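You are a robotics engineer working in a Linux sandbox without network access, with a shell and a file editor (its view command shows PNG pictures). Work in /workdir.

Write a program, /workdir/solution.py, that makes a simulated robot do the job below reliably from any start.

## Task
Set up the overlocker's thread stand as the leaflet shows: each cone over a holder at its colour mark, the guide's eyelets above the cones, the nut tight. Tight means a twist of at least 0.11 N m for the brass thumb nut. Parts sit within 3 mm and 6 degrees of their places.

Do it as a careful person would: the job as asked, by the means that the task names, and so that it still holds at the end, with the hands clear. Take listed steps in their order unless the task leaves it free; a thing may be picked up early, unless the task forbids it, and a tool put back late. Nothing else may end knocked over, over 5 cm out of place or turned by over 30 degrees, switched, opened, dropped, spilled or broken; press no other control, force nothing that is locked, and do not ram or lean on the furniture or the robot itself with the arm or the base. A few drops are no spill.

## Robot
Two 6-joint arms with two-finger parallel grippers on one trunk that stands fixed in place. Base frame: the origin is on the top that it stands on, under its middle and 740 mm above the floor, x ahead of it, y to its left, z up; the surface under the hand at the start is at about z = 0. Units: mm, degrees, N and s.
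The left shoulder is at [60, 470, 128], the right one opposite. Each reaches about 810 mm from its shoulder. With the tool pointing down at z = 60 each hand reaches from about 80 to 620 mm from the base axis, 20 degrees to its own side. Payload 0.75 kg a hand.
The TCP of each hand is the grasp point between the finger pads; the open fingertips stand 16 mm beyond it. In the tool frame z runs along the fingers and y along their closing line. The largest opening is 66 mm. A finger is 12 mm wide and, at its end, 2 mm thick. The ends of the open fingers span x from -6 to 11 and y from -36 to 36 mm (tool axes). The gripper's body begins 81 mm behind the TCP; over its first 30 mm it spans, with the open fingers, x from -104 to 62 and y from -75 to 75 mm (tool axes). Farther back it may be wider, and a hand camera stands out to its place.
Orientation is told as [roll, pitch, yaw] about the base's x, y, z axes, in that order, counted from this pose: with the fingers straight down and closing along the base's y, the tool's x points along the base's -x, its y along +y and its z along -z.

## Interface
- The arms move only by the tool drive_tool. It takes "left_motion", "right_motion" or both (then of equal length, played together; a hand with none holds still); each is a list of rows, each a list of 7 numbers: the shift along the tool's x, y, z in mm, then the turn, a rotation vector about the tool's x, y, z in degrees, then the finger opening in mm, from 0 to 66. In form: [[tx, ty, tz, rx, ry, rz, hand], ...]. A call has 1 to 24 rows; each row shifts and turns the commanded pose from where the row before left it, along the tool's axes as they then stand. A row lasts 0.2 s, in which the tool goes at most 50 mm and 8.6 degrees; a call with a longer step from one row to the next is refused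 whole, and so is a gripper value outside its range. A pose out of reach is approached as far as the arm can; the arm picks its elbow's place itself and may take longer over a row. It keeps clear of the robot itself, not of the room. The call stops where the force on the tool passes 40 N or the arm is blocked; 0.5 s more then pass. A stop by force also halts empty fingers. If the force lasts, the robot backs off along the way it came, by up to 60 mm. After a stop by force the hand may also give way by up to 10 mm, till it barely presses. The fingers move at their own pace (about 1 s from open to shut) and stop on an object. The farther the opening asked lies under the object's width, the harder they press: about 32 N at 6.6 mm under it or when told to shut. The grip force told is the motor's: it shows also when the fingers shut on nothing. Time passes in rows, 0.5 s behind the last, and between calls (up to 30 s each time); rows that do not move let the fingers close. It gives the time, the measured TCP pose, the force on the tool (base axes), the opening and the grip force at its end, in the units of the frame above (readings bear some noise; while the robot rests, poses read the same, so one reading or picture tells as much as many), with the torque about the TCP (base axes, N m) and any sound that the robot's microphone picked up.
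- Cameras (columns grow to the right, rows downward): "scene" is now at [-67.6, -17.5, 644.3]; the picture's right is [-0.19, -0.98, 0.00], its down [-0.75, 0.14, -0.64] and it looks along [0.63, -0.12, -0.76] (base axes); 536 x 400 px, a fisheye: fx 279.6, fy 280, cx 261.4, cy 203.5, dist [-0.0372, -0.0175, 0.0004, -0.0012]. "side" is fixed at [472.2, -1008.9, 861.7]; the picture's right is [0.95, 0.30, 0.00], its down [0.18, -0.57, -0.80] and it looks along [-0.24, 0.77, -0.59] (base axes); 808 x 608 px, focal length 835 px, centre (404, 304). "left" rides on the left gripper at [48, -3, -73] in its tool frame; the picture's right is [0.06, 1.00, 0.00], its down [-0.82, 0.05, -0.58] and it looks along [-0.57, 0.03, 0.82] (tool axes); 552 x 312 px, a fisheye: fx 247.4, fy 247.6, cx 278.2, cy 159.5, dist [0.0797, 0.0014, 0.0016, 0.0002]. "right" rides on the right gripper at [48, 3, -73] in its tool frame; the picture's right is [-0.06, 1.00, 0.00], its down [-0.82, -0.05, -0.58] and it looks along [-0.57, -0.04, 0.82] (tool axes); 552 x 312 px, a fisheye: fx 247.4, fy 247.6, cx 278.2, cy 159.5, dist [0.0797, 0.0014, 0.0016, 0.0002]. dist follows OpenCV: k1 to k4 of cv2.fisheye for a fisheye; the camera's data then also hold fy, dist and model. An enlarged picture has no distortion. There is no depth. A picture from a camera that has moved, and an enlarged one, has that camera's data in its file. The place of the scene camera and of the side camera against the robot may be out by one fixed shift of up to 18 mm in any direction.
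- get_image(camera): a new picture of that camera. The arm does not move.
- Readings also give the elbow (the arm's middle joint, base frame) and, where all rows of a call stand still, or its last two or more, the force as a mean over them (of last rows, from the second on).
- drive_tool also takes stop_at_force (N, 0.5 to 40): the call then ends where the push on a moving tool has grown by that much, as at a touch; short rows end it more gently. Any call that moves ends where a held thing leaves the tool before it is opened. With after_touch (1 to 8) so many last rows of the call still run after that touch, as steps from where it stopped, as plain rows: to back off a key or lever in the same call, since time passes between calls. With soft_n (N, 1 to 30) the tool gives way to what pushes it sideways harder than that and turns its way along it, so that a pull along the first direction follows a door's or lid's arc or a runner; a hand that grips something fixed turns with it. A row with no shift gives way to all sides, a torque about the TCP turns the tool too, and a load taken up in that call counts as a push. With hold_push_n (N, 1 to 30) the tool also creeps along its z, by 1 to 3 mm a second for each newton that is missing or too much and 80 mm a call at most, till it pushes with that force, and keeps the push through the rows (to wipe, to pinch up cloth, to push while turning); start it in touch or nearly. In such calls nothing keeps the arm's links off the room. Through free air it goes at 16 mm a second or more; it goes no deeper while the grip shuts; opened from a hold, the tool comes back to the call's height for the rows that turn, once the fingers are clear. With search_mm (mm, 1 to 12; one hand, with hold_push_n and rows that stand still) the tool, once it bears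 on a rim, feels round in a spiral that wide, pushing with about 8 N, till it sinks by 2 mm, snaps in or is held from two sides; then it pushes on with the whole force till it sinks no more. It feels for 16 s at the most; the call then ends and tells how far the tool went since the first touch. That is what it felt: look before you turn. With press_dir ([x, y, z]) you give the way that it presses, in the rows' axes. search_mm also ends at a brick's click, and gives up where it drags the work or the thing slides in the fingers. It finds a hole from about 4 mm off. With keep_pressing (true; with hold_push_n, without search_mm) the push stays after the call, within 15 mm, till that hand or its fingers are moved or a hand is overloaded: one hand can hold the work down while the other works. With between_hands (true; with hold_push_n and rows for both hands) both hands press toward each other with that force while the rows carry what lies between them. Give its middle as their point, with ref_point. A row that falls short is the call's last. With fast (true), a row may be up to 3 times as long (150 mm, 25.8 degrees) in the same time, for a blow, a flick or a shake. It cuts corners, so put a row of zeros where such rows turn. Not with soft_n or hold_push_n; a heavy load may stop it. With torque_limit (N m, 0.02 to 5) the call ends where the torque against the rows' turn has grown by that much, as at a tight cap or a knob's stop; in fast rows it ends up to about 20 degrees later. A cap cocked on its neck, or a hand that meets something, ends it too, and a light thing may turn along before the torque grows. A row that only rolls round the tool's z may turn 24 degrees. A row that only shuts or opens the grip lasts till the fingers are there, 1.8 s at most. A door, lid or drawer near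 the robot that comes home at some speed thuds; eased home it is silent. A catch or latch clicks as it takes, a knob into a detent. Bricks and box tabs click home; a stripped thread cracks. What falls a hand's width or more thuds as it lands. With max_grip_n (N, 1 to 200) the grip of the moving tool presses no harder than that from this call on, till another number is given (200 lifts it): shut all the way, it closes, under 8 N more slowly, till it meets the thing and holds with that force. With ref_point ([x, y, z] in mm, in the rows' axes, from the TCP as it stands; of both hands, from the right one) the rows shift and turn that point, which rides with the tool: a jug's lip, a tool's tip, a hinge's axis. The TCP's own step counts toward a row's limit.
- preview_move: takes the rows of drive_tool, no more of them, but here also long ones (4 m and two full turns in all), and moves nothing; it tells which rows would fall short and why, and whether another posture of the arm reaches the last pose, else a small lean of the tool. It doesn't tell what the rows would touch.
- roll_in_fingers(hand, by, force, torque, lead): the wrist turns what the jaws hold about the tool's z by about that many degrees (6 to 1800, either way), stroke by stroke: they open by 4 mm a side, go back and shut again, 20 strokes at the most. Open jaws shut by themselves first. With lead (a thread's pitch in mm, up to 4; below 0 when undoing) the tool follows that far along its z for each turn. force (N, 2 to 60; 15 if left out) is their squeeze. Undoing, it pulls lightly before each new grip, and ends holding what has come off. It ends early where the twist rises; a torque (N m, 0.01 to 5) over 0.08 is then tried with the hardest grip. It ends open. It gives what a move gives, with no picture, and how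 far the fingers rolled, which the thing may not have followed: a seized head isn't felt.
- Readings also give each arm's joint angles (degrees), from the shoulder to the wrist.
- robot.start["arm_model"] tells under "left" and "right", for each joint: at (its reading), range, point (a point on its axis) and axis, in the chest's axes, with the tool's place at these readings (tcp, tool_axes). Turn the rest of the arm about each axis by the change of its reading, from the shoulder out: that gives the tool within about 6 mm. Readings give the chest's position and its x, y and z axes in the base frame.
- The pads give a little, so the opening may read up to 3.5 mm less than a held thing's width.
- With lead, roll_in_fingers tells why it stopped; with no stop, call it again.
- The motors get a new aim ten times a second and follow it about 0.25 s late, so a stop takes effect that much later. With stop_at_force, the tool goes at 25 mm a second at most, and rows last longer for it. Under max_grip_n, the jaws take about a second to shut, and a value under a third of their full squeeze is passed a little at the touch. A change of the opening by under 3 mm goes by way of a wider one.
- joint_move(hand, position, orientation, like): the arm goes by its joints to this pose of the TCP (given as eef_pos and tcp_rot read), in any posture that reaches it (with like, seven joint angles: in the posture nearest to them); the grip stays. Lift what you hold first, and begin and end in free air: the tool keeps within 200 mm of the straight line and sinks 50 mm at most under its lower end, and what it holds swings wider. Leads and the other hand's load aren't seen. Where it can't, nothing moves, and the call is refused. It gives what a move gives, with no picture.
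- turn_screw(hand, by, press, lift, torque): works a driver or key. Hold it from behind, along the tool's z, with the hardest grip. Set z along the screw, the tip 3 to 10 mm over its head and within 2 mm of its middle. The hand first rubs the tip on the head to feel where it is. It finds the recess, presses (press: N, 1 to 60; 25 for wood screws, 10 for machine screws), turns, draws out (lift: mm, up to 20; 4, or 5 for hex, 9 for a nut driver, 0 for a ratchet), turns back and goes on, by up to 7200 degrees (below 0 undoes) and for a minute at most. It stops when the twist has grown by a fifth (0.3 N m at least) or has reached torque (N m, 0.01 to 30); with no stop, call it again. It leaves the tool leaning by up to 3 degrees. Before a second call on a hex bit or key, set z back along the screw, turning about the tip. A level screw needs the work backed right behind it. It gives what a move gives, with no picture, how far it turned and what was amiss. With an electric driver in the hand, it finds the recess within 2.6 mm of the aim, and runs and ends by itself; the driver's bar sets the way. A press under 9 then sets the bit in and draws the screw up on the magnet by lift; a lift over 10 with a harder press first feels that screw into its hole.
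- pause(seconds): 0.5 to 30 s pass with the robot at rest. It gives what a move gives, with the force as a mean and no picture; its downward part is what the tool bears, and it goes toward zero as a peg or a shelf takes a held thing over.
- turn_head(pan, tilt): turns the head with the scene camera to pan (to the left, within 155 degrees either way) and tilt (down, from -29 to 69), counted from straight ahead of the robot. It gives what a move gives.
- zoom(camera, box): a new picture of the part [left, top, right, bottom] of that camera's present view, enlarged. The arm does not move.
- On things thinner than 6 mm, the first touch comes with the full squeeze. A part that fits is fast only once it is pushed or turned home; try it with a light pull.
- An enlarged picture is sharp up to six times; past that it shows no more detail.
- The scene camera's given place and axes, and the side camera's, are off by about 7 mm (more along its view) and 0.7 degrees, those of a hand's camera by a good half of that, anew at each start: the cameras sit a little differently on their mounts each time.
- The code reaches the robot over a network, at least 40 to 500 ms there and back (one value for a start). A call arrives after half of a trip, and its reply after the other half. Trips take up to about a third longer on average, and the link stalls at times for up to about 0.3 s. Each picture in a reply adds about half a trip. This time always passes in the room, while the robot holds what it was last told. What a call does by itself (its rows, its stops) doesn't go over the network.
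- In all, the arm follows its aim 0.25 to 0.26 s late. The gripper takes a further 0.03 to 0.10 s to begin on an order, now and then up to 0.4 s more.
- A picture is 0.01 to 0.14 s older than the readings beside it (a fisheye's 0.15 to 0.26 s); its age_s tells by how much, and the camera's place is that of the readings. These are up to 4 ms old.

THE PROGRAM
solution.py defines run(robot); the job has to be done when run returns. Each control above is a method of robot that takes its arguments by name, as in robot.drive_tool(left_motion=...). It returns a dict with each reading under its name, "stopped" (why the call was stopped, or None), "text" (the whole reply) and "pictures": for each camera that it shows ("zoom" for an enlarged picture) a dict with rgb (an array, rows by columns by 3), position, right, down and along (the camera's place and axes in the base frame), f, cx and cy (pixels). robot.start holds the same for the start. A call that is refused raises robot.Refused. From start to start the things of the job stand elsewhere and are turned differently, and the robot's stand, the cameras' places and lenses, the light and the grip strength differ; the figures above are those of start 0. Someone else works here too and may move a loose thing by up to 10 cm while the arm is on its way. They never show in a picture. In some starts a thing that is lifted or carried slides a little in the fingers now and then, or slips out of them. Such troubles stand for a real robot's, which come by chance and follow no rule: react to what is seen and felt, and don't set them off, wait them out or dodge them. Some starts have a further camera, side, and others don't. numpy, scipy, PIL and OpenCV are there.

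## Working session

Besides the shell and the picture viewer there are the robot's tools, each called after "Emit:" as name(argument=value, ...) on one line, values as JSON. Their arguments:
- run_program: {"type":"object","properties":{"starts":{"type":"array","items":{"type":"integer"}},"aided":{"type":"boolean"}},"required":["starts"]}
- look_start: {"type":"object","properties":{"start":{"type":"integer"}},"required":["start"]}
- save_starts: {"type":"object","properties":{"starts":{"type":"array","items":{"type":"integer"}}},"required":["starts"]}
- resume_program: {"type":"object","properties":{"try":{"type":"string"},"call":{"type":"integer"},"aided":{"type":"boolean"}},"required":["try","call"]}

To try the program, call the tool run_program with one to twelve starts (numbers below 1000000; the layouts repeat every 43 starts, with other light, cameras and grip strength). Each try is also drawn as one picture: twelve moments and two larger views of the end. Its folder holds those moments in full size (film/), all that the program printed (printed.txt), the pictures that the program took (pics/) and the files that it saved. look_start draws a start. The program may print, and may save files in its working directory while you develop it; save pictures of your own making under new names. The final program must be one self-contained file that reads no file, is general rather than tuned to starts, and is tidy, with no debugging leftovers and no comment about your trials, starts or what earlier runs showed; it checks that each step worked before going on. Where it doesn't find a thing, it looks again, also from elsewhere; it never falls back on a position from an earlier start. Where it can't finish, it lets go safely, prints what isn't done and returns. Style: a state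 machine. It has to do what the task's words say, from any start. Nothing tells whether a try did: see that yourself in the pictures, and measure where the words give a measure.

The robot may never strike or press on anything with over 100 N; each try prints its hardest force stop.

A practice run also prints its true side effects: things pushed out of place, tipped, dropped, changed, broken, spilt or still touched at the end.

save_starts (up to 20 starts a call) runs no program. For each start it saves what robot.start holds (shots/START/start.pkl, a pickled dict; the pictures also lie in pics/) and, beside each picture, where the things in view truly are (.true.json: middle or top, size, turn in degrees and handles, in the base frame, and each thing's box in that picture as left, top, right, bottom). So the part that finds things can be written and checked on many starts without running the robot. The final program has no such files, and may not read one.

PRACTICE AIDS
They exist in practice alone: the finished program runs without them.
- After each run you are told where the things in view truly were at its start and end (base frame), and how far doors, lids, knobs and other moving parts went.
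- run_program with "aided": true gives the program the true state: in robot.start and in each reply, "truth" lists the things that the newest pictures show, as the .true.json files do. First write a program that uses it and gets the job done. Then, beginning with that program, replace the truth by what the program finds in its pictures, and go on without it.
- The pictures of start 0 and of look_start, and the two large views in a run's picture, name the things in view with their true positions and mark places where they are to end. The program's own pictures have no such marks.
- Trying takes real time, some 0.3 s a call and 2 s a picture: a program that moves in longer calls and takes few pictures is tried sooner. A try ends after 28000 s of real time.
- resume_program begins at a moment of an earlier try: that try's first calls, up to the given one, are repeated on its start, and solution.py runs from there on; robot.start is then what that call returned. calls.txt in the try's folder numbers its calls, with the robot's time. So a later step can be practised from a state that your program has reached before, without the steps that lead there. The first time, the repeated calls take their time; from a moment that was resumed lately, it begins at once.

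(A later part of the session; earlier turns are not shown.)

```bash
cd /workdir && cat src/c_parts.py src/d_chain.py
```

```text
# --------------------------------------------------------------------------------- the parts
# The stand's frame lies on the table under the socket, x away from the robot and y to its left.
# A part's frame lies under its middle and is turned like the stand's once the part is in place.

PLATE_TOP, SOCKET_TOP, PIN_TOP = 16.0, 38.0, 76.0
PLATE_MIDDLE, PLATE_SIZE = vec(-42.6, 0, PLATE_TOP / 2), vec(124.5, 329.3, PLATE_TOP)
PIN_X, MARK_X, PIN_YS = -60.0, -98.0, (117.0, 39.0, -39.0, -117.0)
RACK_TOP, RACK_FLOOR, RACK_HOLE_Y = 22.0, 4.0, 35.0
LOWER_SHOULDER, LOWER_TOP = 90.0, 110.0
UPPER_SHOULDER, UPPER_TENON, UPPER_TOP = 70.0, 83.0, 99.0
GUIDE_TOP, NUT_TOP, HOLDER_TOP, CONE_TOP = 14.0, 12.0, 40.0, 110.0
THREAD_LENGTH = 5.0     # the nut drops onto the stud till it is this far over the guide


def plate_shape():
    shape = Shape(2.5)
    shape.box(PLATE_MIDDLE, PLATE_SIZE, 3, BRIGHT)
    for y in PIN_YS:
        shape.rectangle((MARK_X, y, PLATE_TOP + 0.3), (9, 40), DARK)
        shape.lathe([(3, PLATE_TOP), (3, PIN_TOP - 2), (2.1, PIN_TOP)], (PIN_X, y), DARK, weight=0.5)
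    for y in (150, -150):
        shape.circle(vec(7, y, PLATE_TOP + 0.3), 3.7, DARK)
    shape.box((0, 0, (SOCKET_TOP + PLATE_TOP) / 2), (26, 31.7, SOCKET_TOP - PLATE_TOP), 2,
              weight=0.3, foot=False)
    shape.rectangle((0, 0, SOCKET_TOP), (12.7, 18.7), DARK)
    return shape


def rack_shape():
    shape = Shape(2)
    shape.box((0, 0, RACK_TOP / 2), (50, 130, RACK_TOP), 2, crease=True)
    return shape


def leaflet_shape():
    """The leaflet's board on its easel; the frame lies at the middle of its lower edge."""
    shape, face = Shape(5), unit(vec(-265, 0, 148))
    corners = [(0, 210.5, 1), (0, -210.5, 1), (148, -210.5, 265), (148, 210.5, 265)]
    for a, b, out in zip(corners, np.roll(corners, -1, 0), (-UP, -Y_AXIS, UP, Y_AXIS)):
        shape.line(a, b, face, face + 1e-3 * out, 0, BRIGHT)
    shape.hull(corners + [(190, 210.5, 0), (190, -210.5, 0)])
    return shape


def holder_shape():
    shape = Shape(1.5)
    shape.lathe([(23, 0), (23, 14), (18, HOLDER_TOP)], creases={2: BRIGHT})
    shape.circle(vec(0, 0, HOLDER_TOP), 3.5, DARK)
    return shape


def cone_shape():
    shape = Shape(2)
    shape.lathe([(29.2, 0), (28.3, 6.3)])
    shape.lathe([(29.25, 6.3), (21, 97.8)], creases={1: EITHER})
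    shape.lathe([(13, 97.8), (11, CONE_TOP)], creases={1: BRIGHT})
    shape.circle(vec(0, 0, CONE_TOP), 7.9, DARK)
    return shape


def lower_shape():
    shape = Shape(1)
    shape.box((0, 0, LOWER_SHOULDER / 2), (12, 18, LOWER_SHOULDER), crease=True)
    shape.box((0, 0, (LOWER_SHOULDER + LOWER_TOP - 1) / 2), (6, 12, LOWER_TOP - 1 - LOWER_SHOULDER),
              crease=True, foot=False)
    shape.rectangle((0, 0, LOWER_TOP), (4, 10), EITHER)
    return shape


def upper_shape():
    shape = Shape(1)
    shape.box((0, 0, UPPER_SHOULDER / 2), (11.8, 17.8, UPPER_SHOULDER), 0.8, crease=True)
    shape.box((0, 0, (UPPER_SHOULDER + UPPER_TENON - 1) / 2), (6, 12, UPPER_TENON - 1 - UPPER_SHOULDER),
              crease=True, foot=False)
    shape.lathe([(2.5, UPPER_TENON), (2.5, UPPER_TOP - 1), (1.5, UPPER_TOP)])
    return shape


def guide_shape():
    shape = Shape(2)
    shape.box((0, 0, GUIDE_TOP / 2), (16, 260, GUIDE_TOP), 2)
    shape.rectangle((0, 0, GUIDE_TOP), (6.7, 12.7), DARK)
    for y in PIN_YS:
        shape.lathe([(7, 3), (7, 9)], (PIN_X, y), creases={1: EITHER})
        shape.circle(vec(PIN_X, y, 9), 2.8, EITHER)
        shape.box((-30.5, y, 5.3), (44, 5, 4.7))
    return shape


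def nut_shape():
    shape = Shape(1)
    shape.lathe([(11, 0), (11.4, 0.4), (11.4, NUT_TOP - 0.4), (11, NUT_TOP)], creases={3: EITHER})
    shape.circle(vec(0, 0, NUT_TOP), 2.75, DARK)
    return shape


def finger_outline(opening):
    """The edges of the fingertips that the hand's own camera sees, in the tool's frame."""
    shape, face = Shape(1.5), unit(vec(48, 0, -80))
    for side in (1, -1):
        for a, b, out in (((7.13, -0.08, 15.96), (-1.5, -0.08, 15.99), (0, -1, 0)),
                          ((-2.0, 0.08, 15.49), (-16.54, 4.12, -25), (-1, -1, 0)),
                          ((7.83, 3.71, 15.66), (13.24, 14.09, -10), (1, 0, 1))):
            a, b = (vec(x, side * (opening / 2 + y), z) for x, y, z in (a, b))
            shape.line(a, b, face, face + 1e-3 * vec(*out) * (1, side, 1), 0, DARK)
    return shape


def finger_solids(opening):
    """What the fingers hide from the hand's own camera."""
    shape = Shape()
    tip = [(x, y, 16) for x in (-2, 8) for y in (0, 3.7)]
    tip += [(-16.5, 4.1, -25), (13.3, 14.1, -10), (13, 3, -10)]
    tip += [(x, y, -60) for x in (-28, 23) for y in (7, 34)]
    for side in (1, -1):
        for corners in (tip, itertools.product((-20, 19), (6, 50), (-24, -70))):
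            shape.hull([(x, side * (opening / 2 + y), z) for x, y, z in corners])
    return shape


# Colours against the plate's white: brightness, red over green and green over blue, as logarithms,
# and how far each may stray.
TINTS = {"white": ((0.0, 0.0, 0.0), (0.25, 0.08, 0.09)),
         "table": ((-0.5, 0.26, 0.33), (0.35, 0.07, 0.11)),
         "beech": ((-0.3, 0.2, 0.34), (0.1, 0.04, 0.08)),
         "grey": ((-0.5, 0.0, -0.03), (0.25, 0.08, 0.12)),
         "brass": ((-0.35, 0.17, 0.75), (0.4, 0.07, 0.22)),
         "yellow": ((-0.25, 0.21, 1.3), (0.4, 0.12, 0.45)),
         "teal": ((-0.5, -0.75, -0.06), (0.4, 0.3, 0.15)),
         "black": ((-1.5, 0.03, -0.02), (0.45, 0.12, 0.14)),
         "red": ((-0.45, 0.95, 0.1), (0.4, 0.3, 0.16))}
THREADS = ("yellow", "teal", "black", "red")


def likeness(colours, white, tint):
    """How much colours are like a tint, from 0 to 1."""
    ratio = np.log((colours + 12) / (white + 12))
    features = np.stack([ratio.max(-1), ratio[..., 0] - ratio[..., 1],
                         ratio[..., 1] - ratio[..., 2]], -1)
    middle, spread = TINTS[tint]
    return np.exp(-0.5 * np.sum(((features - middle) / spread) ** 2, -1))


class Kind:
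    """A sort of thing: its shape, and points of it or beside it with the tint they show."""

    def __init__(self, name, shape, tints, size, period):
        self.name, self.shape, self.size = name, shape, size
        self.period = period        # the turn after which it looks the same; 0 for a round thing
        self.tints = {tint: np.array(points, float) for tint, points in tints.items()}


class PartKind(Kind):
    """A sort of part. It is gripped at the height pinch, where it has these widths along x and y.

    Its foot begins to go into the stand at the height mouth, and comes to rest at the height seat."""

    def __init__(self, name, shape, tints, size, period, pinch, widths, mouth, seat):
        super().__init__(name, shape, tints, size, period)
        self.pinch, self.widths, self.mouth, self.seat = pinch * UP, widths, mouth, seat
        self.points = shape.edges(vec(-500, 0, 500))[:, :3]
        self.outline = self.points[np.unique((self.points / 9).round(), True, axis=0)[1]]
        self.height = self.points[:, 2].max()
        self.fallen, self.lying, self.spine, self.shifts, self.taper = [], None, None, [], 0.0

    def may_fall(self, lying, tilts, shifts, taper=0.0):
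        """Tells its tilt when it lies on its side, the others at which it may come to rest, and
        where else it can be gripped, from the pinch; it narrows upward by taper."""
        long = np.abs(self.points[:, 1]).max()
        self.spine = vec(0, 0, self.height) if lying else vec(0, 2 * long, 0)
        self.lying, self.taper = lying, taper
        self.shifts = [shift * unit(self.spine) for shift in shifts]
        rolls = (0, 90) if self.period == 180 else (0,)
        tilts = [(tilt, roll) for tilt in (0, lying, *tilts) if tilt is not None for roll in rolls]
        self.fallen = [Fallen(self, rot(Y_AXIS * tilt) @ rot(UP * roll)) for tilt, roll in tilts]
        return self

    def width(self, turn):
        """The width between the fingers for a tool that heads so far off the part's x."""
        return self.widths[abs(wrap(turn, 180)) < 45]

    def turns(self):
        """The headings off its x at which the fingers can close on it."""
        return [turn for turn in range(0, 360, 90 if self.period else 15) if self.width(turn)]

    def resting(self, rotation):
        """Its pose when it is turned so and touches the table, with its middle over the origin."""
        middle = rotation @ vec(0, 0, self.height / 2)
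        return pose((*-middle[:2], -(self.points @ rotation[2]).min()), rotation)


class Fallen(Kind):
    """A way in which a dropped part may have come to rest; rest is the pose of the part's frame."""

    def __init__(self, kind, rotation):
        self.rest, spine = kind.resting(rotation), rotation @ kind.spine
        middle, tint = apply(self.rest, UP * kind.height / 2), "new " + next(iter(kind.tints))
        inside = middle + np.outer(np.linspace(-0.38, 0.22, 5), spine)
        aside = (Y_AXIS if kind.lying else rotation[:, 0]) * (0.7 * kind.widths[0] + 11)
        ends = middle + np.outer((1, -1), spine / 2 + 14 * unit(spine))
        period = 360 if kind.period or abs(rotation[2, 2]) < 0.99 else 0
        tints = {tint: inside, "not " + tint: np.r_[inside + aside, inside - aside, ends]}
        super().__init__(kind.name, Posed(kind.shape, self.rest), tints, kind.size, period)


def along_y(ys, x, z):
    return [(x, y, z) for y in ys]


def cone_kind(tint):
    body = [(-10, y, z) for y in (-12, 0, 12) for z in (25, 50, 75)]
    beside = along_y((-38, 38), 0, 45) + [(-11, 0, 106), (-42, 0, 0)]
    kind = PartKind(tint + " cone", cone_shape(), {tint: body, "not " + tint: beside},
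                    66, 0, pinch=84, widths=(45, 45), mouth=PIN_TOP, seat=PLATE_TOP)
    return kind.may_fall(95.2, (75, 115, 52, 27, 138), shifts=(0, -27, -54), taper=0.18)


PLATE = Kind("plate", plate_shape(), {
    "white": [(x, y, 16) for x in (-85, -35, 8) for y in (-155, -80, 25, 80, 155)],
    "table": [(x, y, 0) for x in (-117, 48) for y in (-140, 0, 140)] + along_y((-185, 185), -42, 0)},
    180, 360)
LEAFLET = Kind("leaflet", leaflet_shape(), {
    "white": [(0.56 * z, y, z) for y in (-203, 203) for z in (20, 90, 160, 240)]
    + along_y((-150, -50, 50, 150), 4, 7),
    "table": along_y((-180, -60, 60, 180), -10, 0),
    "not white": [(0.56 * z, y, z) for y in (-232, 232) for z in (160, 240)]}, 250, 360)
HOLDER = PartKind("holder", holder_shape(), {
    "white": [(0, -11, 40), (0, 11, 40), (11, 0, 40), (-11, 0, 40), (-19, 0, 25)],
    "not white": [(0, -32, 20), (0, 32, 20), (34, 0, 40), (-34, 0, 0)]},
    36, 0, pinch=14, widths=(46, 46), mouth=PIN_TOP, seat=PLATE_TOP)
CONES = {tint: cone_kind(tint) for tint in THREADS}
LOWER = PartKind("lower mast", lower_shape(), {"grey": [(0, 0, z) for z in (40, 60, 80, 100)]},
                 40, 180, pinch=75, widths=(12, 18), mouth=SOCKET_TOP, seat=PLATE_TOP)
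UPPER = PartKind("upper mast", upper_shape(), {"black": [(0, 0, z) for z in (30, 45, 60)]},
                 40, 180, pinch=50, widths=(12, 18), mouth=LOWER.seat + LOWER_TOP,
                 seat=LOWER.seat + LOWER_SHOULDER)
GUIDE = PartKind("guide", guide_shape(), {
    "grey": along_y((-120, -85, -50, -18, 18, 50, 85, 120), 0, 11),
    "table": along_y((-80, 0, 80), -26, 0) + along_y((-146, 146), 0, 7)},
    145, 360, pinch=9.5, widths=(16, None), mouth=UPPER.seat + UPPER_TOP,
    seat=UPPER.seat + UPPER_SHOULDER)
NUT = PartKind("nut", nut_shape(), {
    "brass": [(*(6.5 * level(a))[:2], NUT_TOP) for a in range(0, 360, 60)],
    "not brass": [(*(21 * level(a))[:2], 6) for a in range(0, 360, 60)]},
    22, 0, pinch=9.5, widths=(23.6, 23.6), mouth=GUIDE.mouth,
    seat=GUIDE.seat + GUIDE_TOP + THREAD_LENGTH)
HOLDER.may_fall(100.9, (180, 70, 35, 135), shifts=(0, 10), taper=0.38)
LOWER.may_fall(90, (75, 105, 52, 27), shifts=(0, -25, -50))
UPPER.may_fall(90, (75, 105, 52, 27), shifts=(0, -28))
GUIDE.may_fall(None, (20, -20, 45, -45), shifts=(0, 78, -78))
NUT.may_fall(90, (35,), shifts=(-2.5,))
# What the guide and the nut go onto, with its frame at the tip of the stud.
MATES = {kind: Shape().add(first.shape, UP * (first.seat - kind.mouth))
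         .add(second.shape, UP * (second.seat - kind.mouth))
         for kind, first, second in ((GUIDE, LOWER, UPPER), (NUT, UPPER, GUIDE))}
IN_RACK = {LOWER: pose((0, RACK_HOLE_Y, RACK_FLOOR)), UPPER: pose((0, -RACK_HOLE_Y, RACK_FLOOR))}
EMPTY_RACK = rack_shape()
RACK = Kind("rack", rack_shape().add(LOWER.shape, IN_RACK[LOWER][:3, 3])
            .add(UPPER.shape, IN_RACK[UPPER][:3, 3]), {
    "beech": [(x, y, RACK_TOP) for x in (-18, 18) for y in (-55, -10, 10, 55)],
    "not beech": along_y((-40, 0, 40), -36, 0) + along_y((-80, 80), 0, 0),
    "black": [(0, -RACK_HOLE_Y, z) for z in (35, 50, 65)]}, 95, 360)


# ---------------------------------------------------------------------------------- the arms

JOINTS = [0, 1, 3, 4, 5, 6]     # the third of the seven readings is no joint
ELBOW_STRAIGHT = 11.3           # the elbow's reading at the arm's full stretch


class Chain:
    """The kinematics of one arm."""

    def __init__(self, model, chest):
        self.zero = np.array(model["at"], float)[JOINTS]
        self.limits = np.array(model["range"], float)[JOINTS]
        self.points = apply(chest, np.array(model["point"])[JOINTS])
        self.axes = unit(np.array(model["axis"])[JOINTS] @ chest[:3, :3].T)
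        axes = Rotation.from_matrix(np.array(model["tool_axes"]).T).as_matrix()
        self.tool = chest @ pose(model["tcp"], axes)
        self.shoulder, elbow, wrist = self.points[[1, 2, 4]]
        self.stretch = norm(elbow - self.shoulder) + norm(wrist - elbow)
        self.wrist = apply(inv(self.tool), wrist)
        self.skew = np.array([np.cross(np.eye(3), axis) for axis in self.axes])

    def frames(self, q):
        """The tool's pose, and a point on each joint's axis and that axis."""
        angles = np.radians(q - self.zero)[:, None, None]
        turns = np.eye(3) + np.sin(angles) * self.skew + (1 - np.cos(angles)) * self.skew @ self.skew
        rotation, shift, points, axes = np.eye(3), np.zeros(3), [], []
        for turn, point, axis in zip(turns, self.points, self.axes):
            points.append(rotation @ point + shift)
            axes.append(rotation @ axis)
            rotation = rotation @ turn
            shift = points[-1] - rotation @ point
        return pose(shift, rotation) @ self.tool, np.array(points), np.array(axes)

    def forward(self, q):
        return self.frames(q)[0]

    def jacobian(self, q):
        """The tool's pose, and its shift (mm) and turn (degrees) for a degree of each joint."""
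        tool, points, axes = self.frames(q)
        return tool, np.c_[np.radians(np.cross(axes, tool[:3, 3] - points)), axes].T

    def slack(self, tool):
        """How far the arm is from its full stretch with the tool at this pose."""
        return self.stretch - norm(apply(tool, self.wrist) - self.shoulder)

    def spare(self, q):
        """How far the joints are from the ends of their ranges."""
        return np.minimum(q - self.limits[:, 0], self.limits[:, 1] - q).min()

    def self_clearance(self, tool):
        """How much nearer to the arm's own foot the robot lets the hand come."""
        return norm(apply(tool, (-20, 0, -64)) - (*self.shoulder[:2], 15)) - 205

    def forearm(self, tool):
        """Points along the forearm with the tool at this pose."""
        wrist = apply(tool, self.wrist)
        back = self.shoulder - wrist
        rise = math.sqrt(max(0, self.stretch ** 2 - back @ back))
        elbow = (back + rise * unit(UP - unit(back) * unit(back)[2])) / 2
        return wrist + np.outer((0.17, 0.34, 0.51), elbow)

    def posture(self, tool):
        """Rough joint angles for a tool pose, with the elbow up."""
        out = apply(tool, self.wrist) - self.shoulder
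        bend = 2 * math.degrees(math.acos(min(1.0, norm(out) / self.stretch)))
        upper = math.degrees(math.atan2(norm(out[:2]), out[2])) - bend / 2
        pitch = math.degrees(math.atan2(tool[:3, 2] @ level(heading(out)), tool[2, 2])) % 360
        side = math.copysign(1, self.shoulder[1])
        return vec(-side * heading(out), upper - ELBOW_STRAIGHT, bend + ELBOW_STRAIGHT, 0,
                   max(15, pitch - upper - bend), side * wrap(heading(-tool[:3, 0]) - heading(out)))

    def inverse(self, target, seed=None):
        """The joint angles near seed that give a tool pose, or None."""
        q = self.posture(target) if seed is None else np.array(seed, float)
        for _ in range(30 if self.slack(target) > 0 else 0):
            tool, jacobian = self.jacobian(q)
            miss = np.r_[target[:3, 3] - tool[:3, 3], rotvec(target[:3, :3] @ tool[:3, :3].T)]
            if np.abs(miss).max() < 2e-3:
                return q
            step = np.linalg.solve(jacobian.T @ jacobian + 1e-5 * np.eye(6), jacobian.T @ miss)
            q += step * min(1.0, 20 / np.abs(step).max())
            q[2] = max(q[2], ELBOW_STRAIGHT + 0.5)
        return None


def read_tool(reply, hand):
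    turn = Rotation.from_euler("xyz", reply[hand + "_tcp_rot"], degrees=True).as_matrix()
    return pose(reply[hand + "_eef_pos"], turn @ TOOL_DOWN)
```

```bash
cd /workdir && cat src/f_head.py src/g_hand.py src/i_scene.py
```

```text
# ---------------------------------------------------------------------------- finding things

TABLE_X, TABLE_Y = (-100, 700), (-600, 600)
HEAD_VIEWS = ((0, 56), (35, 56), (-35, 56), (0, 40))


def zoom_on(robot, camera, lens, points, least):
    """An enlarged picture of some points in the camera's frame."""
    pixels = np.clip(lens.project(points), 0, lens.size)
    low, high = pixels.min(0), pixels.max(0)
    half = np.clip((high - low).max(), least, lens.size[1]) / 2
    middle = np.clip((low + high) / 2, half, lens.size - half)
    box = [int(v) for v in (*(middle - half), *(middle + half))]
    return View(robot.zoom(camera=camera, box=box)["pictures"]["zoom"])


def grown(points, margin):
    """Points that lie round the given ones by a margin."""
    return (np.reshape(points, (-1, 1, 3)) + margin * np.r_[np.eye(3), -np.eye(3)]).reshape(-1, 3)


def covered(eye, points, covers):
    """Which points lie behind one of some shapes at their poses."""
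    return np.any([shape.hides(apply(inv(at), eye), apply(inv(at), points), 2.0)
                   for shape, at in covers], axis=0)


class Eye:
    """Finds things in a camera's view: by their colours first, then by their edges, enlarged."""

    def __init__(self, robot, name):
        self.robot, self.name = robot, name
        self.view = self.soft = self.camera = self.white = None
        self.maps, self.blinds = {}, []     # blinds: what rides along and hides a part of the view
        self.news = 1.0                     # 1 where the picture has changed, else less

    def take_picture(self):
        self.view = View(self.robot.get_image(camera=self.name)["pictures"][self.name])
        self.soft, self.maps = cv2.GaussianBlur(self.view.rgb, (0, 0), 0.6), {}

    def pixels(self, points):
        return self.view.project(apply(inv(self.camera), points))

    def colours(self, points):
        return View.sample(self.soft, self.pixels(points)[None])[0]

    def hidden(self, points, covers):
        """The share of some points that the camera does not see."""
        outside = ~self.view.contains(self.pixels(points))
        return np.mean(outside | covered(self.camera[:3, 3], points, covers))

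    def table_colour(self):
        points = np.mgrid[100:550:10, -400:400:10, 0:1].reshape(3, -1).T
        return np.median(self.colours(points[self.view.contains(self.pixels(points))]), 0)

    def tint_map(self, tint):
        if tint.startswith("not "):
            return 1 - self.tint_map(tint[4:])
        if tint not in self.maps:
            share = likeness(self.soft, self.white, tint.removeprefix("new "))
            self.maps[tint] = np.float32(share * self.news if tint.startswith("new ") else share)
        return self.maps[tint]

    def scores(self, kind, places, yaws):
        """How well the picture's colours agree with the thing standing at each place."""
        score = np.ones(len(places))
        cos, sin = np.cos(np.radians(yaws))[:, None], np.sin(np.radians(yaws))[:, None]
        for tint, (x, y, z) in ((tint, points.T) for tint, points in kind.tints.items()):
            hopeful = np.flatnonzero(score > 0.12)
            for i in np.array_split(hopeful, 1 + len(hopeful) // 30000) if len(hopeful) else ():
                turned_x, turned_y = cos[i] * x - sin[i] * y, sin[i] * x + cos[i] * y
                points = np.stack([turned_x, turned_y, 0 * cos[i] + z], -1) + places[i, None]
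                score[i] *= View.sample(self.tint_map(tint), self.pixels(points)).mean(1)
        return score

    def proposals(self, kind, ground, count, covers=()):
        """The likeliest poses of a thing; ground takes places to those where a thing can stand."""
        step = 3 if kind.size < 30 else 5 if kind.size < 100 else 7
        places = np.mgrid[slice(*TABLE_X, step), slice(*TABLE_Y, step), 0:1].reshape(3, -1).T
        places = ground(places.astype(float))
        tint, points = next(iter(kind.tints.items()))
        pixels = self.pixels(places + points.mean(0) * (kind.period > 0, 1, 1))
        nearby = cv2.dilate(self.tint_map(tint), np.ones((5, 5), np.uint8))
        likely = np.concatenate([View.sample(nearby, some[None])[0]
                                 for some in np.array_split(pixels, 6)])
        places = places[(likely > 0.25) & self.view.contains(pixels, 0)]
        if not len(places):
            return []
        sight = places - self.camera[:3, 3]
        turns = [np.degrees(np.arctan2(sight[:, 1], sight[:, 0]))]
        if kind.period:
            span = 24 if kind in (PLATE, LEAFLET) else kind.period / 2
            step = 4 if kind.size > 100 else 10
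            turns = [np.full(len(places), yaw) for yaw in np.arange(-span, span, step)]
        scores = np.array([self.scores(kind, places, yaws) for yaws in turns])
        yaws, scores = np.array(turns)[scores.argmax(0), np.arange(len(places))], scores.max(0)
        found = []
        while len(found) < count and scores.max() > 0.1:
            best = scores.argmax()
            guess = upright(*places[best], yaws[best])
            found += [guess] * int(self.hidden(apply(guess, points), covers) < 0.75)
            scores[np.linalg.norm(places - places[best], axis=1) < 0.7 * kind.size] = 0
        return found

    def examine(self, kind, guess, covers=(), sigma=(15, 15, 1, 0.2, 0.2, 8)):
        """Fits a thing's edges near a guess, in an enlarged picture."""
        back, eye = inv(self.camera), self.camera[:3, 3]
        corners = apply(guess, kind.shape.edges(apply(inv(guess), eye))[:, :3])
        views = [zoom_on(self.robot, self.name, self.view, apply(back, grown(corners, 20)), 80)]
        covers = [(shape, back @ at) for shape, at in covers] + self.blinds
        offsets, lifts = twists(sliding(15, 1.5, 6 * bool(kind.period), 1.5)), [0]
        if isinstance(kind, Fallen):        # it may be tilted, and rest on other things
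            offsets, lifts = twists(sliding(28, 2, 12 * bool(kind.period), 3)), [0, 40]
            sigma = (25, 25, 25, 12, 12, 12)
        turns = (0, 180) if kind.period and (len(lifts) > 1 or kind is GUIDE) else (0,)
        fits = [Fit(back @ guess)]
        for turn, lift in itertools.product(turns, lifts):
            up = (eye - corners.mean(0)) * lift / (eye - corners.mean(0))[2]
            middle = back @ shifted(guess, up) @ upright(0, 0, 0, turn)
            fits += [fit(kind.shape, views, middle, sigma, covers, start=start)
                     for start in search(kind.shape, views, middle @ offsets, covers, blur=2, keep=2)]
        best = max(fits, key=lambda f: f.support * (f.count > 20))
        best.pose = self.camera @ best.pose
        return best

    def find(self, kind, count, ground, covers, guesses=()):
        """Up to so many standing things of a kind, as pairs of their support and their pose."""
        found = []
        for guess in [*self.proposals(kind, ground, count + 4, covers), *guesses] if count else ():
            seen = self.examine(kind, guess, covers)
            if seen.support > 0.6 and all(apart(seen.pose, other) > 20 for _, other in found):
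                found.append((seen.support, upright(*seen.pose[:2, 3], guess[2, 3], yaw_of(seen.pose))))
            if sum(support > 0.8 for support, _ in found) == count:
                break
        return sorted(found, key=lambda pair: -pair[0])[:count]

    def find_fallen(self, kind, forms, ground, covers):
        """One fit after another of a part that rests in one of some ways."""
        for form in forms:
            for guess in self.proposals(form, ground, 2, covers):
                seen = self.examine(form, guess, covers)
                if seen.count > 0.15 * len(kind.points):
                    yield Fit(seen.pose @ form.rest, seen.support)

    def misses(self, kind, where, covers):
        """Whether a thing that should be in plain view is not there."""
        hidden = self.hidden(apply(where, next(iter(kind.tints.values()))), covers)
        yaw = yaw_of(where) if kind.period else heading(where[:3, 3] - self.camera[:3, 3])
        if hidden > 0.3 or self.scores(kind, where[None, :3, 3], vec(yaw))[0] > 0.25:
            return False
        seen = self.examine(kind, where, covers)
        return seen.support < 0.55 or apart(seen.pose, where) > 7


class Head(Eye):
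    def __init__(self, robot):
        super().__init__(robot, "scene")
        self.correction = np.eye(4)     # from the camera's told pose to its true one
        self.table = None               # the table's colour against the plate's
        self.angles, self.memory = None, {}

    def look(self, pan, tilt):
        self.robot.turn_head(pan=pan, tilt=tilt)
        self.take_picture()
        self.camera, self.angles, self.news = self.view.pose @ self.correction, (pan, tilt), 1.0
        if self.angles in self.memory:
            change = np.log((self.soft + 12) / (self.memory[self.angles] + 12))
            change = np.abs(cv2.GaussianBlur(change, (0, 0), 1) - np.median(change, (0, 1))).max(-1)
            change = cv2.morphologyEx(change, cv2.MORPH_CLOSE, np.ones((7, 7), np.uint8))
            self.news = np.clip(change / 0.05 - 0.8, 0.3, 1)

    def remember(self):
        """Keeps the picture, so that a later one tells what has changed."""
        self.memory[self.angles] = self.soft

    def find_plate(self):
        """The stand's pose, or None. The plate also gives the white and the camera's true tilt."""
        table = self.colours(np.mgrid[100:450:10, -300:300:10, 0:1].reshape(3, -1).T)
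        self.white = np.median(table[table.sum(1) > np.percentile(table.sum(1), 90)], 0)
        for guess in self.proposals(PLATE, lambda places: places[places[:, 0] > 80], 3):
            seen = self.examine(PLATE, guess, sigma=(20, 20, 12, 1, 1, 8))
            if seen.support > 0.7:
                stand = upright(*seen.pose[:2, 3], 0, yaw_of(seen.pose))
                self.camera = stand @ inv(seen.pose) @ self.camera
                self.correction = inv(self.view.pose) @ self.camera
                self.white = np.median(self.colours(apply(stand, PLATE.tints["white"])), 0)
                self.table, self.maps = self.table_colour() / self.white, {}
                return stand
        return None

    def marks(self, stand):
        """The colour of the mark at each pin, from the robot's left to its right."""
        spots = [apply(stand, along_y((y - 10, y, y + 10), MARK_X, PLATE_TOP)) for y in PIN_YS]
        seen = [np.median(self.colours(points), 0) for points in spots]
        return max(itertools.permutations(THREADS),
                   key=lambda order: sum(np.log(likeness(colour, self.white, tint) + 1e-12)
                                         for colour, tint in zip(seen, order)))


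class HandEye(Eye):
    """A hand's camera as it stands now. It takes its white from the table's colour."""

    def __init__(self, arm, head):
        super().__init__(arm.robot, arm.hand)
        arm.read(self.robot.pause(seconds=0.5))
        self.take_picture()
        self.camera = arm.tool @ arm.mount
        self.white = self.table_colour() / head.table
        self.blinds = [(finger_solids(arm.opening), inv(arm.mount))]


# -------------------------------------------------------------------------- the hand cameras

def around(where, pivot, offsets):
    """Poses near where: shifted and turned by offsets in the frame pivot."""
    return pivot @ twists(offsets) @ inv(pivot) @ where


class Sight:
    """An enlarged picture from a hand's camera while the arm rests."""

    def __init__(self, arm, points):
        """It shows the points, which are given in the table's frame."""
        self.arm = arm
        seen = apply(inv(arm.tool @ arm.mount), points)
        least = np.clip(20000 / norm(seen.mean(0)), 110, 300)
        self.view = zoom_on(arm.robot, arm.hand, arm.lens, seen[seen[:, 2] >= min(10, seen[:, 2].max())], least)
        before = arm.q
        arm.read(arm.robot.pause(seconds=0.5))
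        self.q, self.opening = (before + arm.q) / 2, arm.opening

    @property
    def tool(self):
        return self.arm.tool_at(self.q)

    @property
    def camera(self):
        return self.tool @ self.arm.mount

    def covers(self, things):
        back = inv(self.camera)
        fingers = finger_solids(self.opening), inv(self.arm.mount)
        return [fingers] + [(shape, back @ at) for shape, at in things]

    def find(self, shape, guess, sigma, near, things=()):
        """Fits a shape near a guess, setting out from the best of the poses near."""
        covers, back = self.covers(things), inv(self.camera)
        fits = [fit(shape, [self.view], back @ guess, sigma, covers, start=start)
                for start in search(shape, [self.view], back @ near, covers, blur=2)]
        best = max(fits, key=lambda f: f.support, default=Fit(back @ guess))
        best.pose = self.camera @ best.pose
        return best

    def fix_fingers(self):
        """Calibrates the camera's mount on the fingertips."""
        shape, guess = finger_outline(self.opening), inv(self.arm.told_mount)
        spans = [(2, 1)] * 3 if self.arm.finger_fits else [(11, 1), (11, 1), (10, 2)]
        near = inv(self.arm.mount) @ twists(grid(*spans))
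        fits = [fit(shape, [self.view], guess, (5, 5, 5, 0.4, 0.4, 0.4), start=start)
                for start in search(shape, [self.view], near, blur=2, keep=8, apart=2)]
        best = max(fits, key=lambda f: f.support, default=None)
        if best is None or best.support < 0.85:
            return False
        self.arm.finger_fits.append(best)
        self.arm.calibrate()
        return True

    def fix_stand(self, shape, stand, things):
        """Calibrates the arm on the stand, so that it is truest in its present posture."""
        guess, covers = inv(self.camera) @ stand, self.covers(things)
        span = (9, 3.5, 2)[min(len(self.arm.sightings), 2)]
        turns = np.pad(grid((span, 0.7), (span, 0.7), (span // 3 * 2, 3)), ((0, 0), (3, 0)))
        sigma = (30, 30, 30, 6, 6, 6) if len(self.arm.sightings) < 3 else (4, 4, 4, 1, 1, 1)
        starts = search(shape, [self.view], twists(turns) @ guess, covers, blur=2.5, keep=4, apart=4)
        fits = [fit(shape, [self.view], guess, sigma, covers, (10, 6, 4, 2.5, 2), start)
                for start in starts]
        best = max(fits, key=lambda f: f.support * math.sqrt(f.count), default=None)
        if best is None or best.support < 0.68 or best.count < 60:
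            return False
        self.arm.sightings.append((self.q, inv(best.pose), stand, best.information))
        self.arm.calibrate()
        return True


# ------------------------------------------------------------------ what is known of the table

STEPS = ([HOLDER], list(CONES.values()), [LOWER], [UPPER], [GUIDE], [NUT])
KINDS = tuple(itertools.chain(*STEPS))


class Part:
    """A loose part: where it is (None while that is unknown), and the seat that it fills."""

    def __init__(self, kind):
        self.kind, self.pose, self.seat = kind, None, None
        self.cleared = False        # it can still be fetched when its turn comes
        self.dropped = False        # it may have fallen over, or onto other things
        self.doubts = 0             # how often it could not be fetched from where it was seen
        self.searches = self.moves = 0
        self.last, self.traces = None, []   # where it last stood, and poses near which it may be

    def lose(self, dropped=False):
        if self.pose is not None:
            self.last, self.traces = None if self.astray() else self.pose, [self.pose]
        self.pose = self.seat = None
        self.cleared, self.dropped = False, self.dropped or dropped

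    def doubt(self):
        self.doubts += 1
        self.lose()

    def put(self, where):
        self.pose, self.cleared, self.dropped = where, False, where[2, 2] < 0.99
        self.doubts, self.searches, self.moves = 0, 0, self.moves + 1

    def place(self, seen):
        self.pose = seen
        if not self.astray():
            self.pose = upright(*seen[:3, 3], yaw_of(seen))

    def astray(self):
        """Whether it has come to rest in another way than standing on the table."""
        known = self.pose is not None
        return known and self.dropped and (self.pose[2, 2] < 0.995 or self.pose[2, 3] > 7)

    def least_support(self):
        """How well a find must fit to be taken for this part."""
        return 0.76 - 0.15 * min(self.searches, 1) + 0.05 * self.doubts


class Seat:
    def __init__(self, kind, where):
        self.kind, self.pose = kind, where
        self.step = next(i for i, kinds in enumerate(STEPS) if kind in kinds)


class Scene:
    """The stand with its seats, the loose parts, and the fixtures that are in the way."""

    def __init__(self, arms, stand, marks):
        self.stand, self.robot_body = stand, (robot_shape(arms), np.eye(4))
        self.fixtures = {PLATE: (PLATE.shape, stand)}
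        self.parts = [Part(kind) for kind in (HOLDER,) * 3 + KINDS]
        places = [(HOLDER, PIN_X, y) for y in PIN_YS[::-1]]
        places += [(CONES[tint], PIN_X, y) for tint, y in zip(marks, PIN_YS)]
        places += [(kind, 0, 0) for kind in (LOWER, UPPER, GUIDE, NUT)]
        self.seats = [Seat(kind, stand @ pose((x, y, kind.seat))) for kind, x, y in places]

    def part_of(self, kind):
        return next(part for part in self.parts if part.kind is kind)

    def open_seats(self):
        return [seat for seat in self.seats if all(part.seat is not seat for part in self.parts)]

    def loose(self, kind):
        return [part for part in self.parts
                if part.kind is kind and part.pose is not None and not part.seat]

    def lost(self, kinds=KINDS):
        return [part for part in self.parts if part.kind in kinds and part.pose is None]

    def things(self, without=None):
        """The shape and pose of all that is on the table."""
        return [*self.fixtures.values()] + [(part.kind.shape, part.pose) for part in self.parts
                                            if part is not without and part.pose is not None]

    def room(self, without=None):
        return Room([self.robot_body] + self.things(without))

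    def room_at(self, step):
        """What will be in the way at a step, when the parts before it are in their seats."""
        seated = [(seat.kind.shape, seat.pose) for seat in self.seats if seat.step < step]
        return Room([self.robot_body, *self.fixtures.values()] + seated)

    def landmark(self, held=None):
        """The plate and the parts that stand firmly on it as one shape, and all other things."""
        shape = Shape().add(PLATE.shape)
        others = [thing for kind, thing in self.fixtures.items() if kind is not PLATE]
        for part in self.parts:
            if part.seat and part.kind not in MATES:
                shape.add(part.kind.shape, (inv(self.stand) @ part.pose)[:3, 3])
            elif part.pose is not None and part is not held:
                others.append((part.kind.shape, part.pose))
        return shape, others

    def free(self, places):
        """Those of the places on the table that no known thing stands on."""
        room = self.room()
        return np.concatenate([some[room.distance(some + 5 * UP, table=False) > 2]
                               for some in np.array_split(places, 1 + len(places) // 5000)])

    def floor(self, places):
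        """The places on the table, or on the plate where that covers it."""
        off = np.abs(apply(inv(self.stand), places) - PLATE_MIDDLE)
        return np.c_[places[:, :2], PLATE_TOP * np.all(off[:, :2] < PLATE_SIZE[:2] / 2, 1)]

    def verify(self, eye):
        """Forgets the places of the loose parts that a camera does not see there any more."""
        for part in self.parts:
            standing = part in self.loose(part.kind) and not part.astray()
            if standing and eye.misses(part.kind, part.pose, self.things(part)):
                part.lose()

    def seek(self, eye, thorough=False):
        """Looks in a camera's view for all that has no known place."""
        for kind, shape in ((LEAFLET, LEAFLET.shape), (RACK, EMPTY_RACK)):
            for _, where in eye.find(kind, int(kind not in self.fixtures), self.free, []):
                self.fixtures[kind] = shape, where
                for mast in self.lost(IN_RACK) if kind is RACK else ():
                    mast.pose = where @ IN_RACK[mast.kind]
        for kind in KINDS:
            lost = self.lost([kind])
            finds = eye.find(kind, len(lost), self.free, [self.robot_body] + self.things(),
                             [part.last for part in lost if part.last is not None])
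            for part, (support, where) in itertools.zip_longest(lost, finds, fillvalue=(0, None)):
                if support < 0.9 and (part.dropped or thorough):
                    fallen = self.seek_fallen(eye, kind, kind.fallen[:2], self.floor)
                    if fallen.support > max(support, part.least_support() + 0.12):
                        support, where, part.dropped = fallen.support, fallen.pose, True
                    elif fallen.support > 0.25:
                        part.traces.append(fallen.pose)
                if support > part.least_support():
                    part.pose = where

    def seek_near(self, eye, part, place):
        """Looks in a view from close by for a part that rests in any way near a place."""
        def ground(places):
            return self.floor(places[np.linalg.norm((places - place)[:, :2], axis=1) < 150])

        seen = self.seek_fallen(eye, part.kind, part.kind.fallen, ground)
        if seen.support > part.least_support():
            part.dropped = True
            part.place(seen.pose)

    def seek_fallen(self, eye, kind, forms, ground):
        """The best fit of a part that rests on something and owes no edges to the known parts."""
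        known = [self.robot_body] + self.things()[len(self.fixtures):]
        masks = [(Silhouette().add(shape, edges=False), at) for shape, at in known]
        best, room = Fit(None), self.room()
        for seen in eye.find_fallen(kind, forms, ground, masks + [*self.fixtures.values()]):
            gap = abs(room.distance(apply(seen.pose, kind.outline)).min())
            seen.support *= np.interp(gap, (5, 20), (1, 0.6))
            best = max(best, seen, key=lambda f: f.support)
            if best.support > 0.93:
                break
        return best
```

```bash
cd /workdir && cat src/e_arm.py
```

```text
class Trouble(Exception):
    """A step did not work out."""


class Stopped(Trouble):
    """A move ended early."""


OPEN = 66.0
ROW_MM, ROW_DEGREES, CALL_ROWS = 32.0, 7.0, 24
# How far friction and weight hold each joint off its aim while it turns up and while it turns
# down: a fixed share, and a share for each 100 mm of the lever at which the hand hangs.
LAG = np.array([[-0.13, -0.55, 0.15, -0.22, -0.3, -0.12], [0.18, 0.15, 1.0, 0.16, 0.15, 0.18]])
LAG_BY_LEVER = np.array([[0, 0.13, 0, 0.3, 0.3, 0], [0, 0.43, 0, 0.3, 0.3, 0]])
STEERING = [0, 4, 1]    # in fine work the foot and the wrist steer, and the shoulder lowers


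class Arm:
    """One arm with its camera. It takes true poses in the table's frame.

    The joints' zero points, the camera's mount and the arm's foot are calibrated against what
    the camera sees of the fingers and of the stand."""

    def __init__(self, robot, hand):
        self.robot, self.hand = robot, hand
        start = robot.start
        self.chain = Chain(start["arm_model"][hand], pose(start["chest position"]))
        self.read(start)
        self.lens = View(start["pictures"][hand])
        self.told_mount = inv(read_tool(start, hand)) @ self.lens.pose
        self.mount, self.offsets, self.foot = self.told_mount, np.zeros(6), np.zeros(3)
        self.finger_fits, self.sightings = [], []
        self.learnt_lag = np.zeros((2, 6))
        self.aim, self.aim_opening = self.q, OPEN
        self.failures = collections.Counter()   # by the kind of part and the lean of the grip

    def read(self, reply):
        told = np.array(reply[self.hand + "_joint angles"], float)[JOINTS]
        q = self.chain.inverse(read_tool(reply, self.hand), told)
        self.q = told if q is None else q
        self.opening = reply[self.hand + "_opening"]
        self.reply = reply
        return reply

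    def tool_at(self, q):
        return shifted(self.chain.forward(q + self.offsets), self.foot)

    @property
    def tool(self):
        return self.tool_at(self.q)

    def calibrate(self):
        """Fits the joints' zero points, the camera's mount and the foot to all that was seen."""
        def whitener(information, floor):
            spread = 0.5 * np.linalg.inv(information) + np.diag(np.square(floor))
            return np.linalg.cholesky(np.linalg.inv(spread)).T

        floor = vec(0.4, 0.4, 0.4, 0.08, 0.08, 0.08)
        fingers = [(inv(f.pose), whitener(f.information, 0.3 * floor)) for f in self.finger_fits]
        floors = [floor] * (len(self.sightings) - 1) + [0.2 * floor]    # the newest counts most
        stands = [(q, seen, stand, whitener(information, least))
                  for (q, seen, stand, information), least in zip(self.sightings, floors)]

        def misses(x):
            self.offsets, self.mount, self.foot = x[:6], self.told_mount @ twist(x[6:12]), x[12:]
            rows = [x / np.r_[np.full(6, 3.0), 6, 6, 6, 0.6, 0.6, 0.6, 12, 12, 1.5]]
            rows += [weigh @ untwist(seen @ inv(self.mount)) for seen, weigh in fingers]
            rows += [weigh @ untwist(seen @ inv(self.tool_at(q) @ self.mount) @ stand)
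                     for q, seen, stand, weigh in stands]
            return np.concatenate(rows)

        x = np.r_[self.offsets, untwist(inv(self.told_mount) @ self.mount), self.foot]
        for _ in range(3):
            miss = misses(x)
            slope = np.array([misses(x + 0.01 * step) - miss for step in np.eye(len(x))]).T / 0.01
            weight = np.ones(len(miss))
            for _ in range(4):
                step = np.linalg.lstsq(slope * weight[:, None], -miss * weight, rcond=None)[0]
                weight = (1 + ((miss + slope @ step) / 3) ** 2) ** -0.5
            x = x + step
            if np.abs(step).max() < 0.3:
                break
        misses(x)

    def solve(self, tool, seed=None):
        """The joint readings that put the tool at a true pose, or None."""
        q = self.chain.inverse(shifted(tool, -self.foot), None if seed is None else seed + self.offsets)
        return None if q is None else q - self.offsets

    def slack(self, tool):
        """How far the arm is from its full stretch with the tool at a true pose."""
        return self.chain.slack(shifted(tool, -self.foot))

    def drawn_in(self, tool, distance, slack=4.0):
        """The pose moved toward the shoulder by this much, or as much more as brings it in reach."""
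        inward = unit((self.chain.shoulder - tool[:3, 3]) * (1, 1, 0))
        distance = min(distance, max(0, norm((self.chain.shoulder - tool[:3, 3])[:2]) - 230))
        while self.slack(shifted(tool, inward * distance)) < slack and distance < 300:
            distance += 5
        return shifted(tool, inward * distance)

    def band(self, q):
        """The two ends of the range in which friction holds each joint off its aim."""
        tool, points, axes = self.chain.frames(q)
        lever = np.sum(np.cross(UP, apply(tool, (0, 0, -100)) - points) * axes, 1) / 100
        return LAG + LAG_BY_LEVER * lever + self.learnt_lag

    def drive(self, aims, opening=None, **options):
        """Plays one row for each set of aimed joint angles."""
        self.aim_opening = self.aim_opening if opening is None else opening
        aims = self.paced(aims)
        for first in range(0, len(aims), CALL_ROWS):
            poses = [self.chain.forward(q) for q in [self.aim, *aims[first:first + CALL_ROWS]]]
            rows = [[*untwist(inv(a) @ b).tolist(), float(self.aim_opening)]
                    for a, b in zip(poses, poses[1:])]
            reply = self.read(self.robot.drive_tool(**{self.hand + "_motion": rows}, **options))
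            self.aim = self.q if reply["stopped"] else aims[first + len(rows) - 1]
            if reply["stopped"]:
                raise Stopped(reply["stopped"])
            if "out of reach" in reply["text"]:
                self.sync()
                raise Stopped(f"the {self.hand} arm falls short")

    def aims_for(self, path):
        """Aims that lead the joints along a path, their friction allowed for."""
        aims, q, lag = [], self.q, self.q - self.aim
        for ahead in path:
            lag = np.clip(lag - 12 * (ahead - q), *self.band(ahead))
            aims.append(ahead - lag)
            q = ahead
        return aims

    def joints_for(self, tools):
        path = [self.q]
        for tool in tools:
            path.append(self.solve(tool, path[-1]))
            if path[-1] is None:
                raise Trouble(f"the {self.hand} arm cannot reach {tool[:3, 3].round()}")
        return path[1:]

    def can_follow(self, tools):
        """Whether the joints stay within their ranges on the way through some poses."""
        least = min(2, self.chain.spare(self.q) - 0.3)
        with contextlib.suppress(Trouble):
            return all(self.chain.spare(q) > least for q in self.joints_for(tools))
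        return False

    def paced(self, aims):
        """The same aims, with more between those that lie too far apart for one row."""
        out, ahead = [self.aim], list(aims)
        while ahead:
            step = untwist(inv(self.chain.forward(out[-1])) @ self.chain.forward(ahead[0]))
            if norm(step[:3]) > 48 or norm(step[3:]) > 8.3:
                ahead.insert(0, (out[-1] + ahead[0]) / 2)
            else:
                out.append(ahead.pop(0))
        return out[1:]

    def follow(self, path, opening=None, free=True):
        """Leads the joints along a path. In free air, where they end tells of their friction."""
        aims = self.aims_for(path)
        self.drive(aims + aims[-1:], opening)
        if free and self.slack(self.tool) > 8:
            at_edge = np.abs(path[-1] - aims[-1] - self.band(path[-1])) < 1e-6
            low, high = LAG + self.learnt_lag + 0.4 * at_edge * np.clip(self.q - path[-1], -0.6, 0.6)
            half = np.maximum(high - low, 0.4 * (LAG[1] - LAG[0])) / 2
            self.learnt_lag = np.clip((low + high) / 2 + np.outer((-1, 1), half) - LAG, -1.2, 1.2)

    def between(self, a, b, share):
        """A pose on the way from a to b that swings round the shoulder."""
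        ends = []
        for tool in (a, b):
            out = tool[:3, 3] - self.chain.shoulder
            own = rot(-UP * heading(out)) @ tool[:3, :3]
            yaw = heading(np.cross(own[:, 1], UP))
            ends.append(np.r_[norm(out[:2]), heading(out), tool[2, 3], yaw,
                              rotvec(rot(-UP * yaw) @ own @ TOOL_DOWN)])
        radius, bearing, height, yaw, *lean = ends[0] + share * (ends[1] - ends[0])
        place = self.chain.shoulder * (1, 1, 0) + radius * level(bearing) + height * UP
        return pose(place, rot(UP * (bearing + yaw)) @ rot(lean) @ TOOL_DOWN)

    def route(self, corners, pace=1.0):
        """Poses, one a row, through the corners; it starts and ends gently."""
        path = []
        for a, b in zip(corners, corners[1:]):
            middle = self.between(a, b, 0.5)
            steps = [untwist(inv(p) @ q) for p, q in ((a, middle), (middle, b))]
            rows = sum(max(norm(s[:3]) / ROW_MM, norm(s[3:]) / ROW_DEGREES) for s in steps) / pace
            if rows < 1e-3:
                continue
            speeds = np.minimum(1, 0.34 * (1 + np.arange(math.ceil(rows) + 2)))
            speeds = np.minimum(speeds, speeds[::-1])
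            path += [self.between(a, b, share) for share in np.cumsum(speeds) / speeds.sum()]
        return path

    def move(self, *corners, opening=None, pace=1.0, free=True):
        tools = self.route([self.tool, *corners], pace) or corners[-1:]
        self.follow(self.joints_for(tools), opening, free)

    def steering(self, point):
        """How a point of the tool moves for a degree of each steering joint."""
        tool, jacobian = self.chain.jacobian(self.q + self.offsets)
        swing = np.cross(np.radians(jacobian[3:].T), tool[:3, :3] @ point).T
        return (jacobian[:3] + swing)[:, STEERING]

    def raised(self, tool, height):
        """The pose from which the shoulder alone lowers the tool by so much to the given one."""
        q = self.joints_for([tool])[0]
        q[1] += height / self.chain.jacobian(q)[1][2, 1]
        return self.tool_at(q)

    def creep(self, point, target, gap, tolerance):
        """Steers a point of the tool to where the shoulder alone takes it down the gap to a target."""
        for _ in range(12):
            slope = self.steering(point)
            turns = np.linalg.solve(slope, target - apply(self.tool, point))
            height = -slope[2, 2] * turns[2]
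            if norm(slope[:, :2] @ turns[:2]) < tolerance and 0 < height < gap + 1.5:
                return True
            wanted = height > (gap + 1, gap + 1, gap + 1)
            wanted[:2] = np.linalg.norm(slope * turns, axis=0)[:2] > 0.5 * tolerance
            turns[2] = np.clip(gap - height, -3, 3) / slope[2, 2] * (wanted[2] or height <= 0)
            step = np.zeros(6)
            step[STEERING] = turns * (0.8 * wanted[0], 0.8 * wanted[1], 1)
            self.follow([self.q + step])
        return False

    def lower(self, depth):
        """Lowers the shoulder's aim: the tool sinks by depth, or presses with about half as many N."""
        step = np.eye(6)[1] * -depth / self.steering(np.zeros(3))[2, 2]
        count = math.ceil(abs(depth) / 2)
        self.follow([self.q + step * (i + 1) / count for i in range(count)], free=False)

    def stir(self, point, radius, phase):
        """Leads the aim of a point of the tool once round a level circle, and back."""
        slope, aims = self.steering(point), []
        for angle in phase + np.arange(0, 361, 45):
            aims.append(self.aim.copy())
            aims[-1][STEERING] += np.linalg.solve(slope, radius * level(angle))
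        self.drive(aims + [self.aim])

    def wind(self, tools, torque):
        """Turns what the fingers hold through some poses; True if it resists with this torque."""
        aims = self.aims_for(self.joints_for(tools))
        try:
            self.drive(aims + aims[-1:], torque_limit=torque)
        except Stopped as stop:
            if "torque" not in str(stop):
                raise
            return True
        return False

    def relax(self):
        """Takes the aim to where the joints stand, so that the tool presses on nothing."""
        self.drive(list(np.linspace(self.aim, self.q - self.band(self.q).mean(0), 3)[1:]))

    def grip(self, opening):
        self.drive([self.aim], opening)

    def holds(self):
        return self.aim_opening == 0 and self.opening > 3

    def withdraw(self, distance=50.0):
        """Opens the hand and draws it back along its fingers."""
        if self.aim_opening == 0:
            self.relax()
            self.grip(min(OPEN, self.opening + 16))
        self.move(self.drawn_in(backed(self.tool, 20), 0), pace=0.3, free=False)
        self.move(self.drawn_in(backed(self.tool, distance - 20), 0), opening=OPEN, pace=0.6)

    def put_down(self, depth):
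        """Lowers the hand by depth, or till its load touches something."""
        tools = self.route([self.tool, shifted(self.tool, -depth * UP)], pace=0.2)
        with contextlib.suppress(Stopped):
            self.drive(self.aims_for(self.joints_for(tools)), stop_at_force=20)

    def sync(self):
        """Gives the joints a known aim, at which they stay where they are. Rows let the aim drift."""
        aim = self.q - self.band(self.q).mean(0)
        told = self.chain.forward(aim)
        angles = Rotation.from_matrix(told[:3, :3] @ TOOL_DOWN).as_euler("xyz", degrees=True)
        with contextlib.suppress(self.robot.Refused):
            self.read(self.robot.joint_move(hand=self.hand, position=told[:3, 3].tolist(),
                                            orientation=angles.tolist(),
                                            like=self.reply[self.hand + "_joint angles"]))
            self.aim = aim

    def parking(self):
        bearing = math.copysign(12, self.chain.shoulder[1])
        place = self.chain.shoulder * (1, 1, 0) + 240 * level(bearing) + 250 * UP
        return pose(place, tool_rotation(bearing))

    def parked(self):
        return norm((self.tool - self.parking())[:3, 3]) < 25
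```

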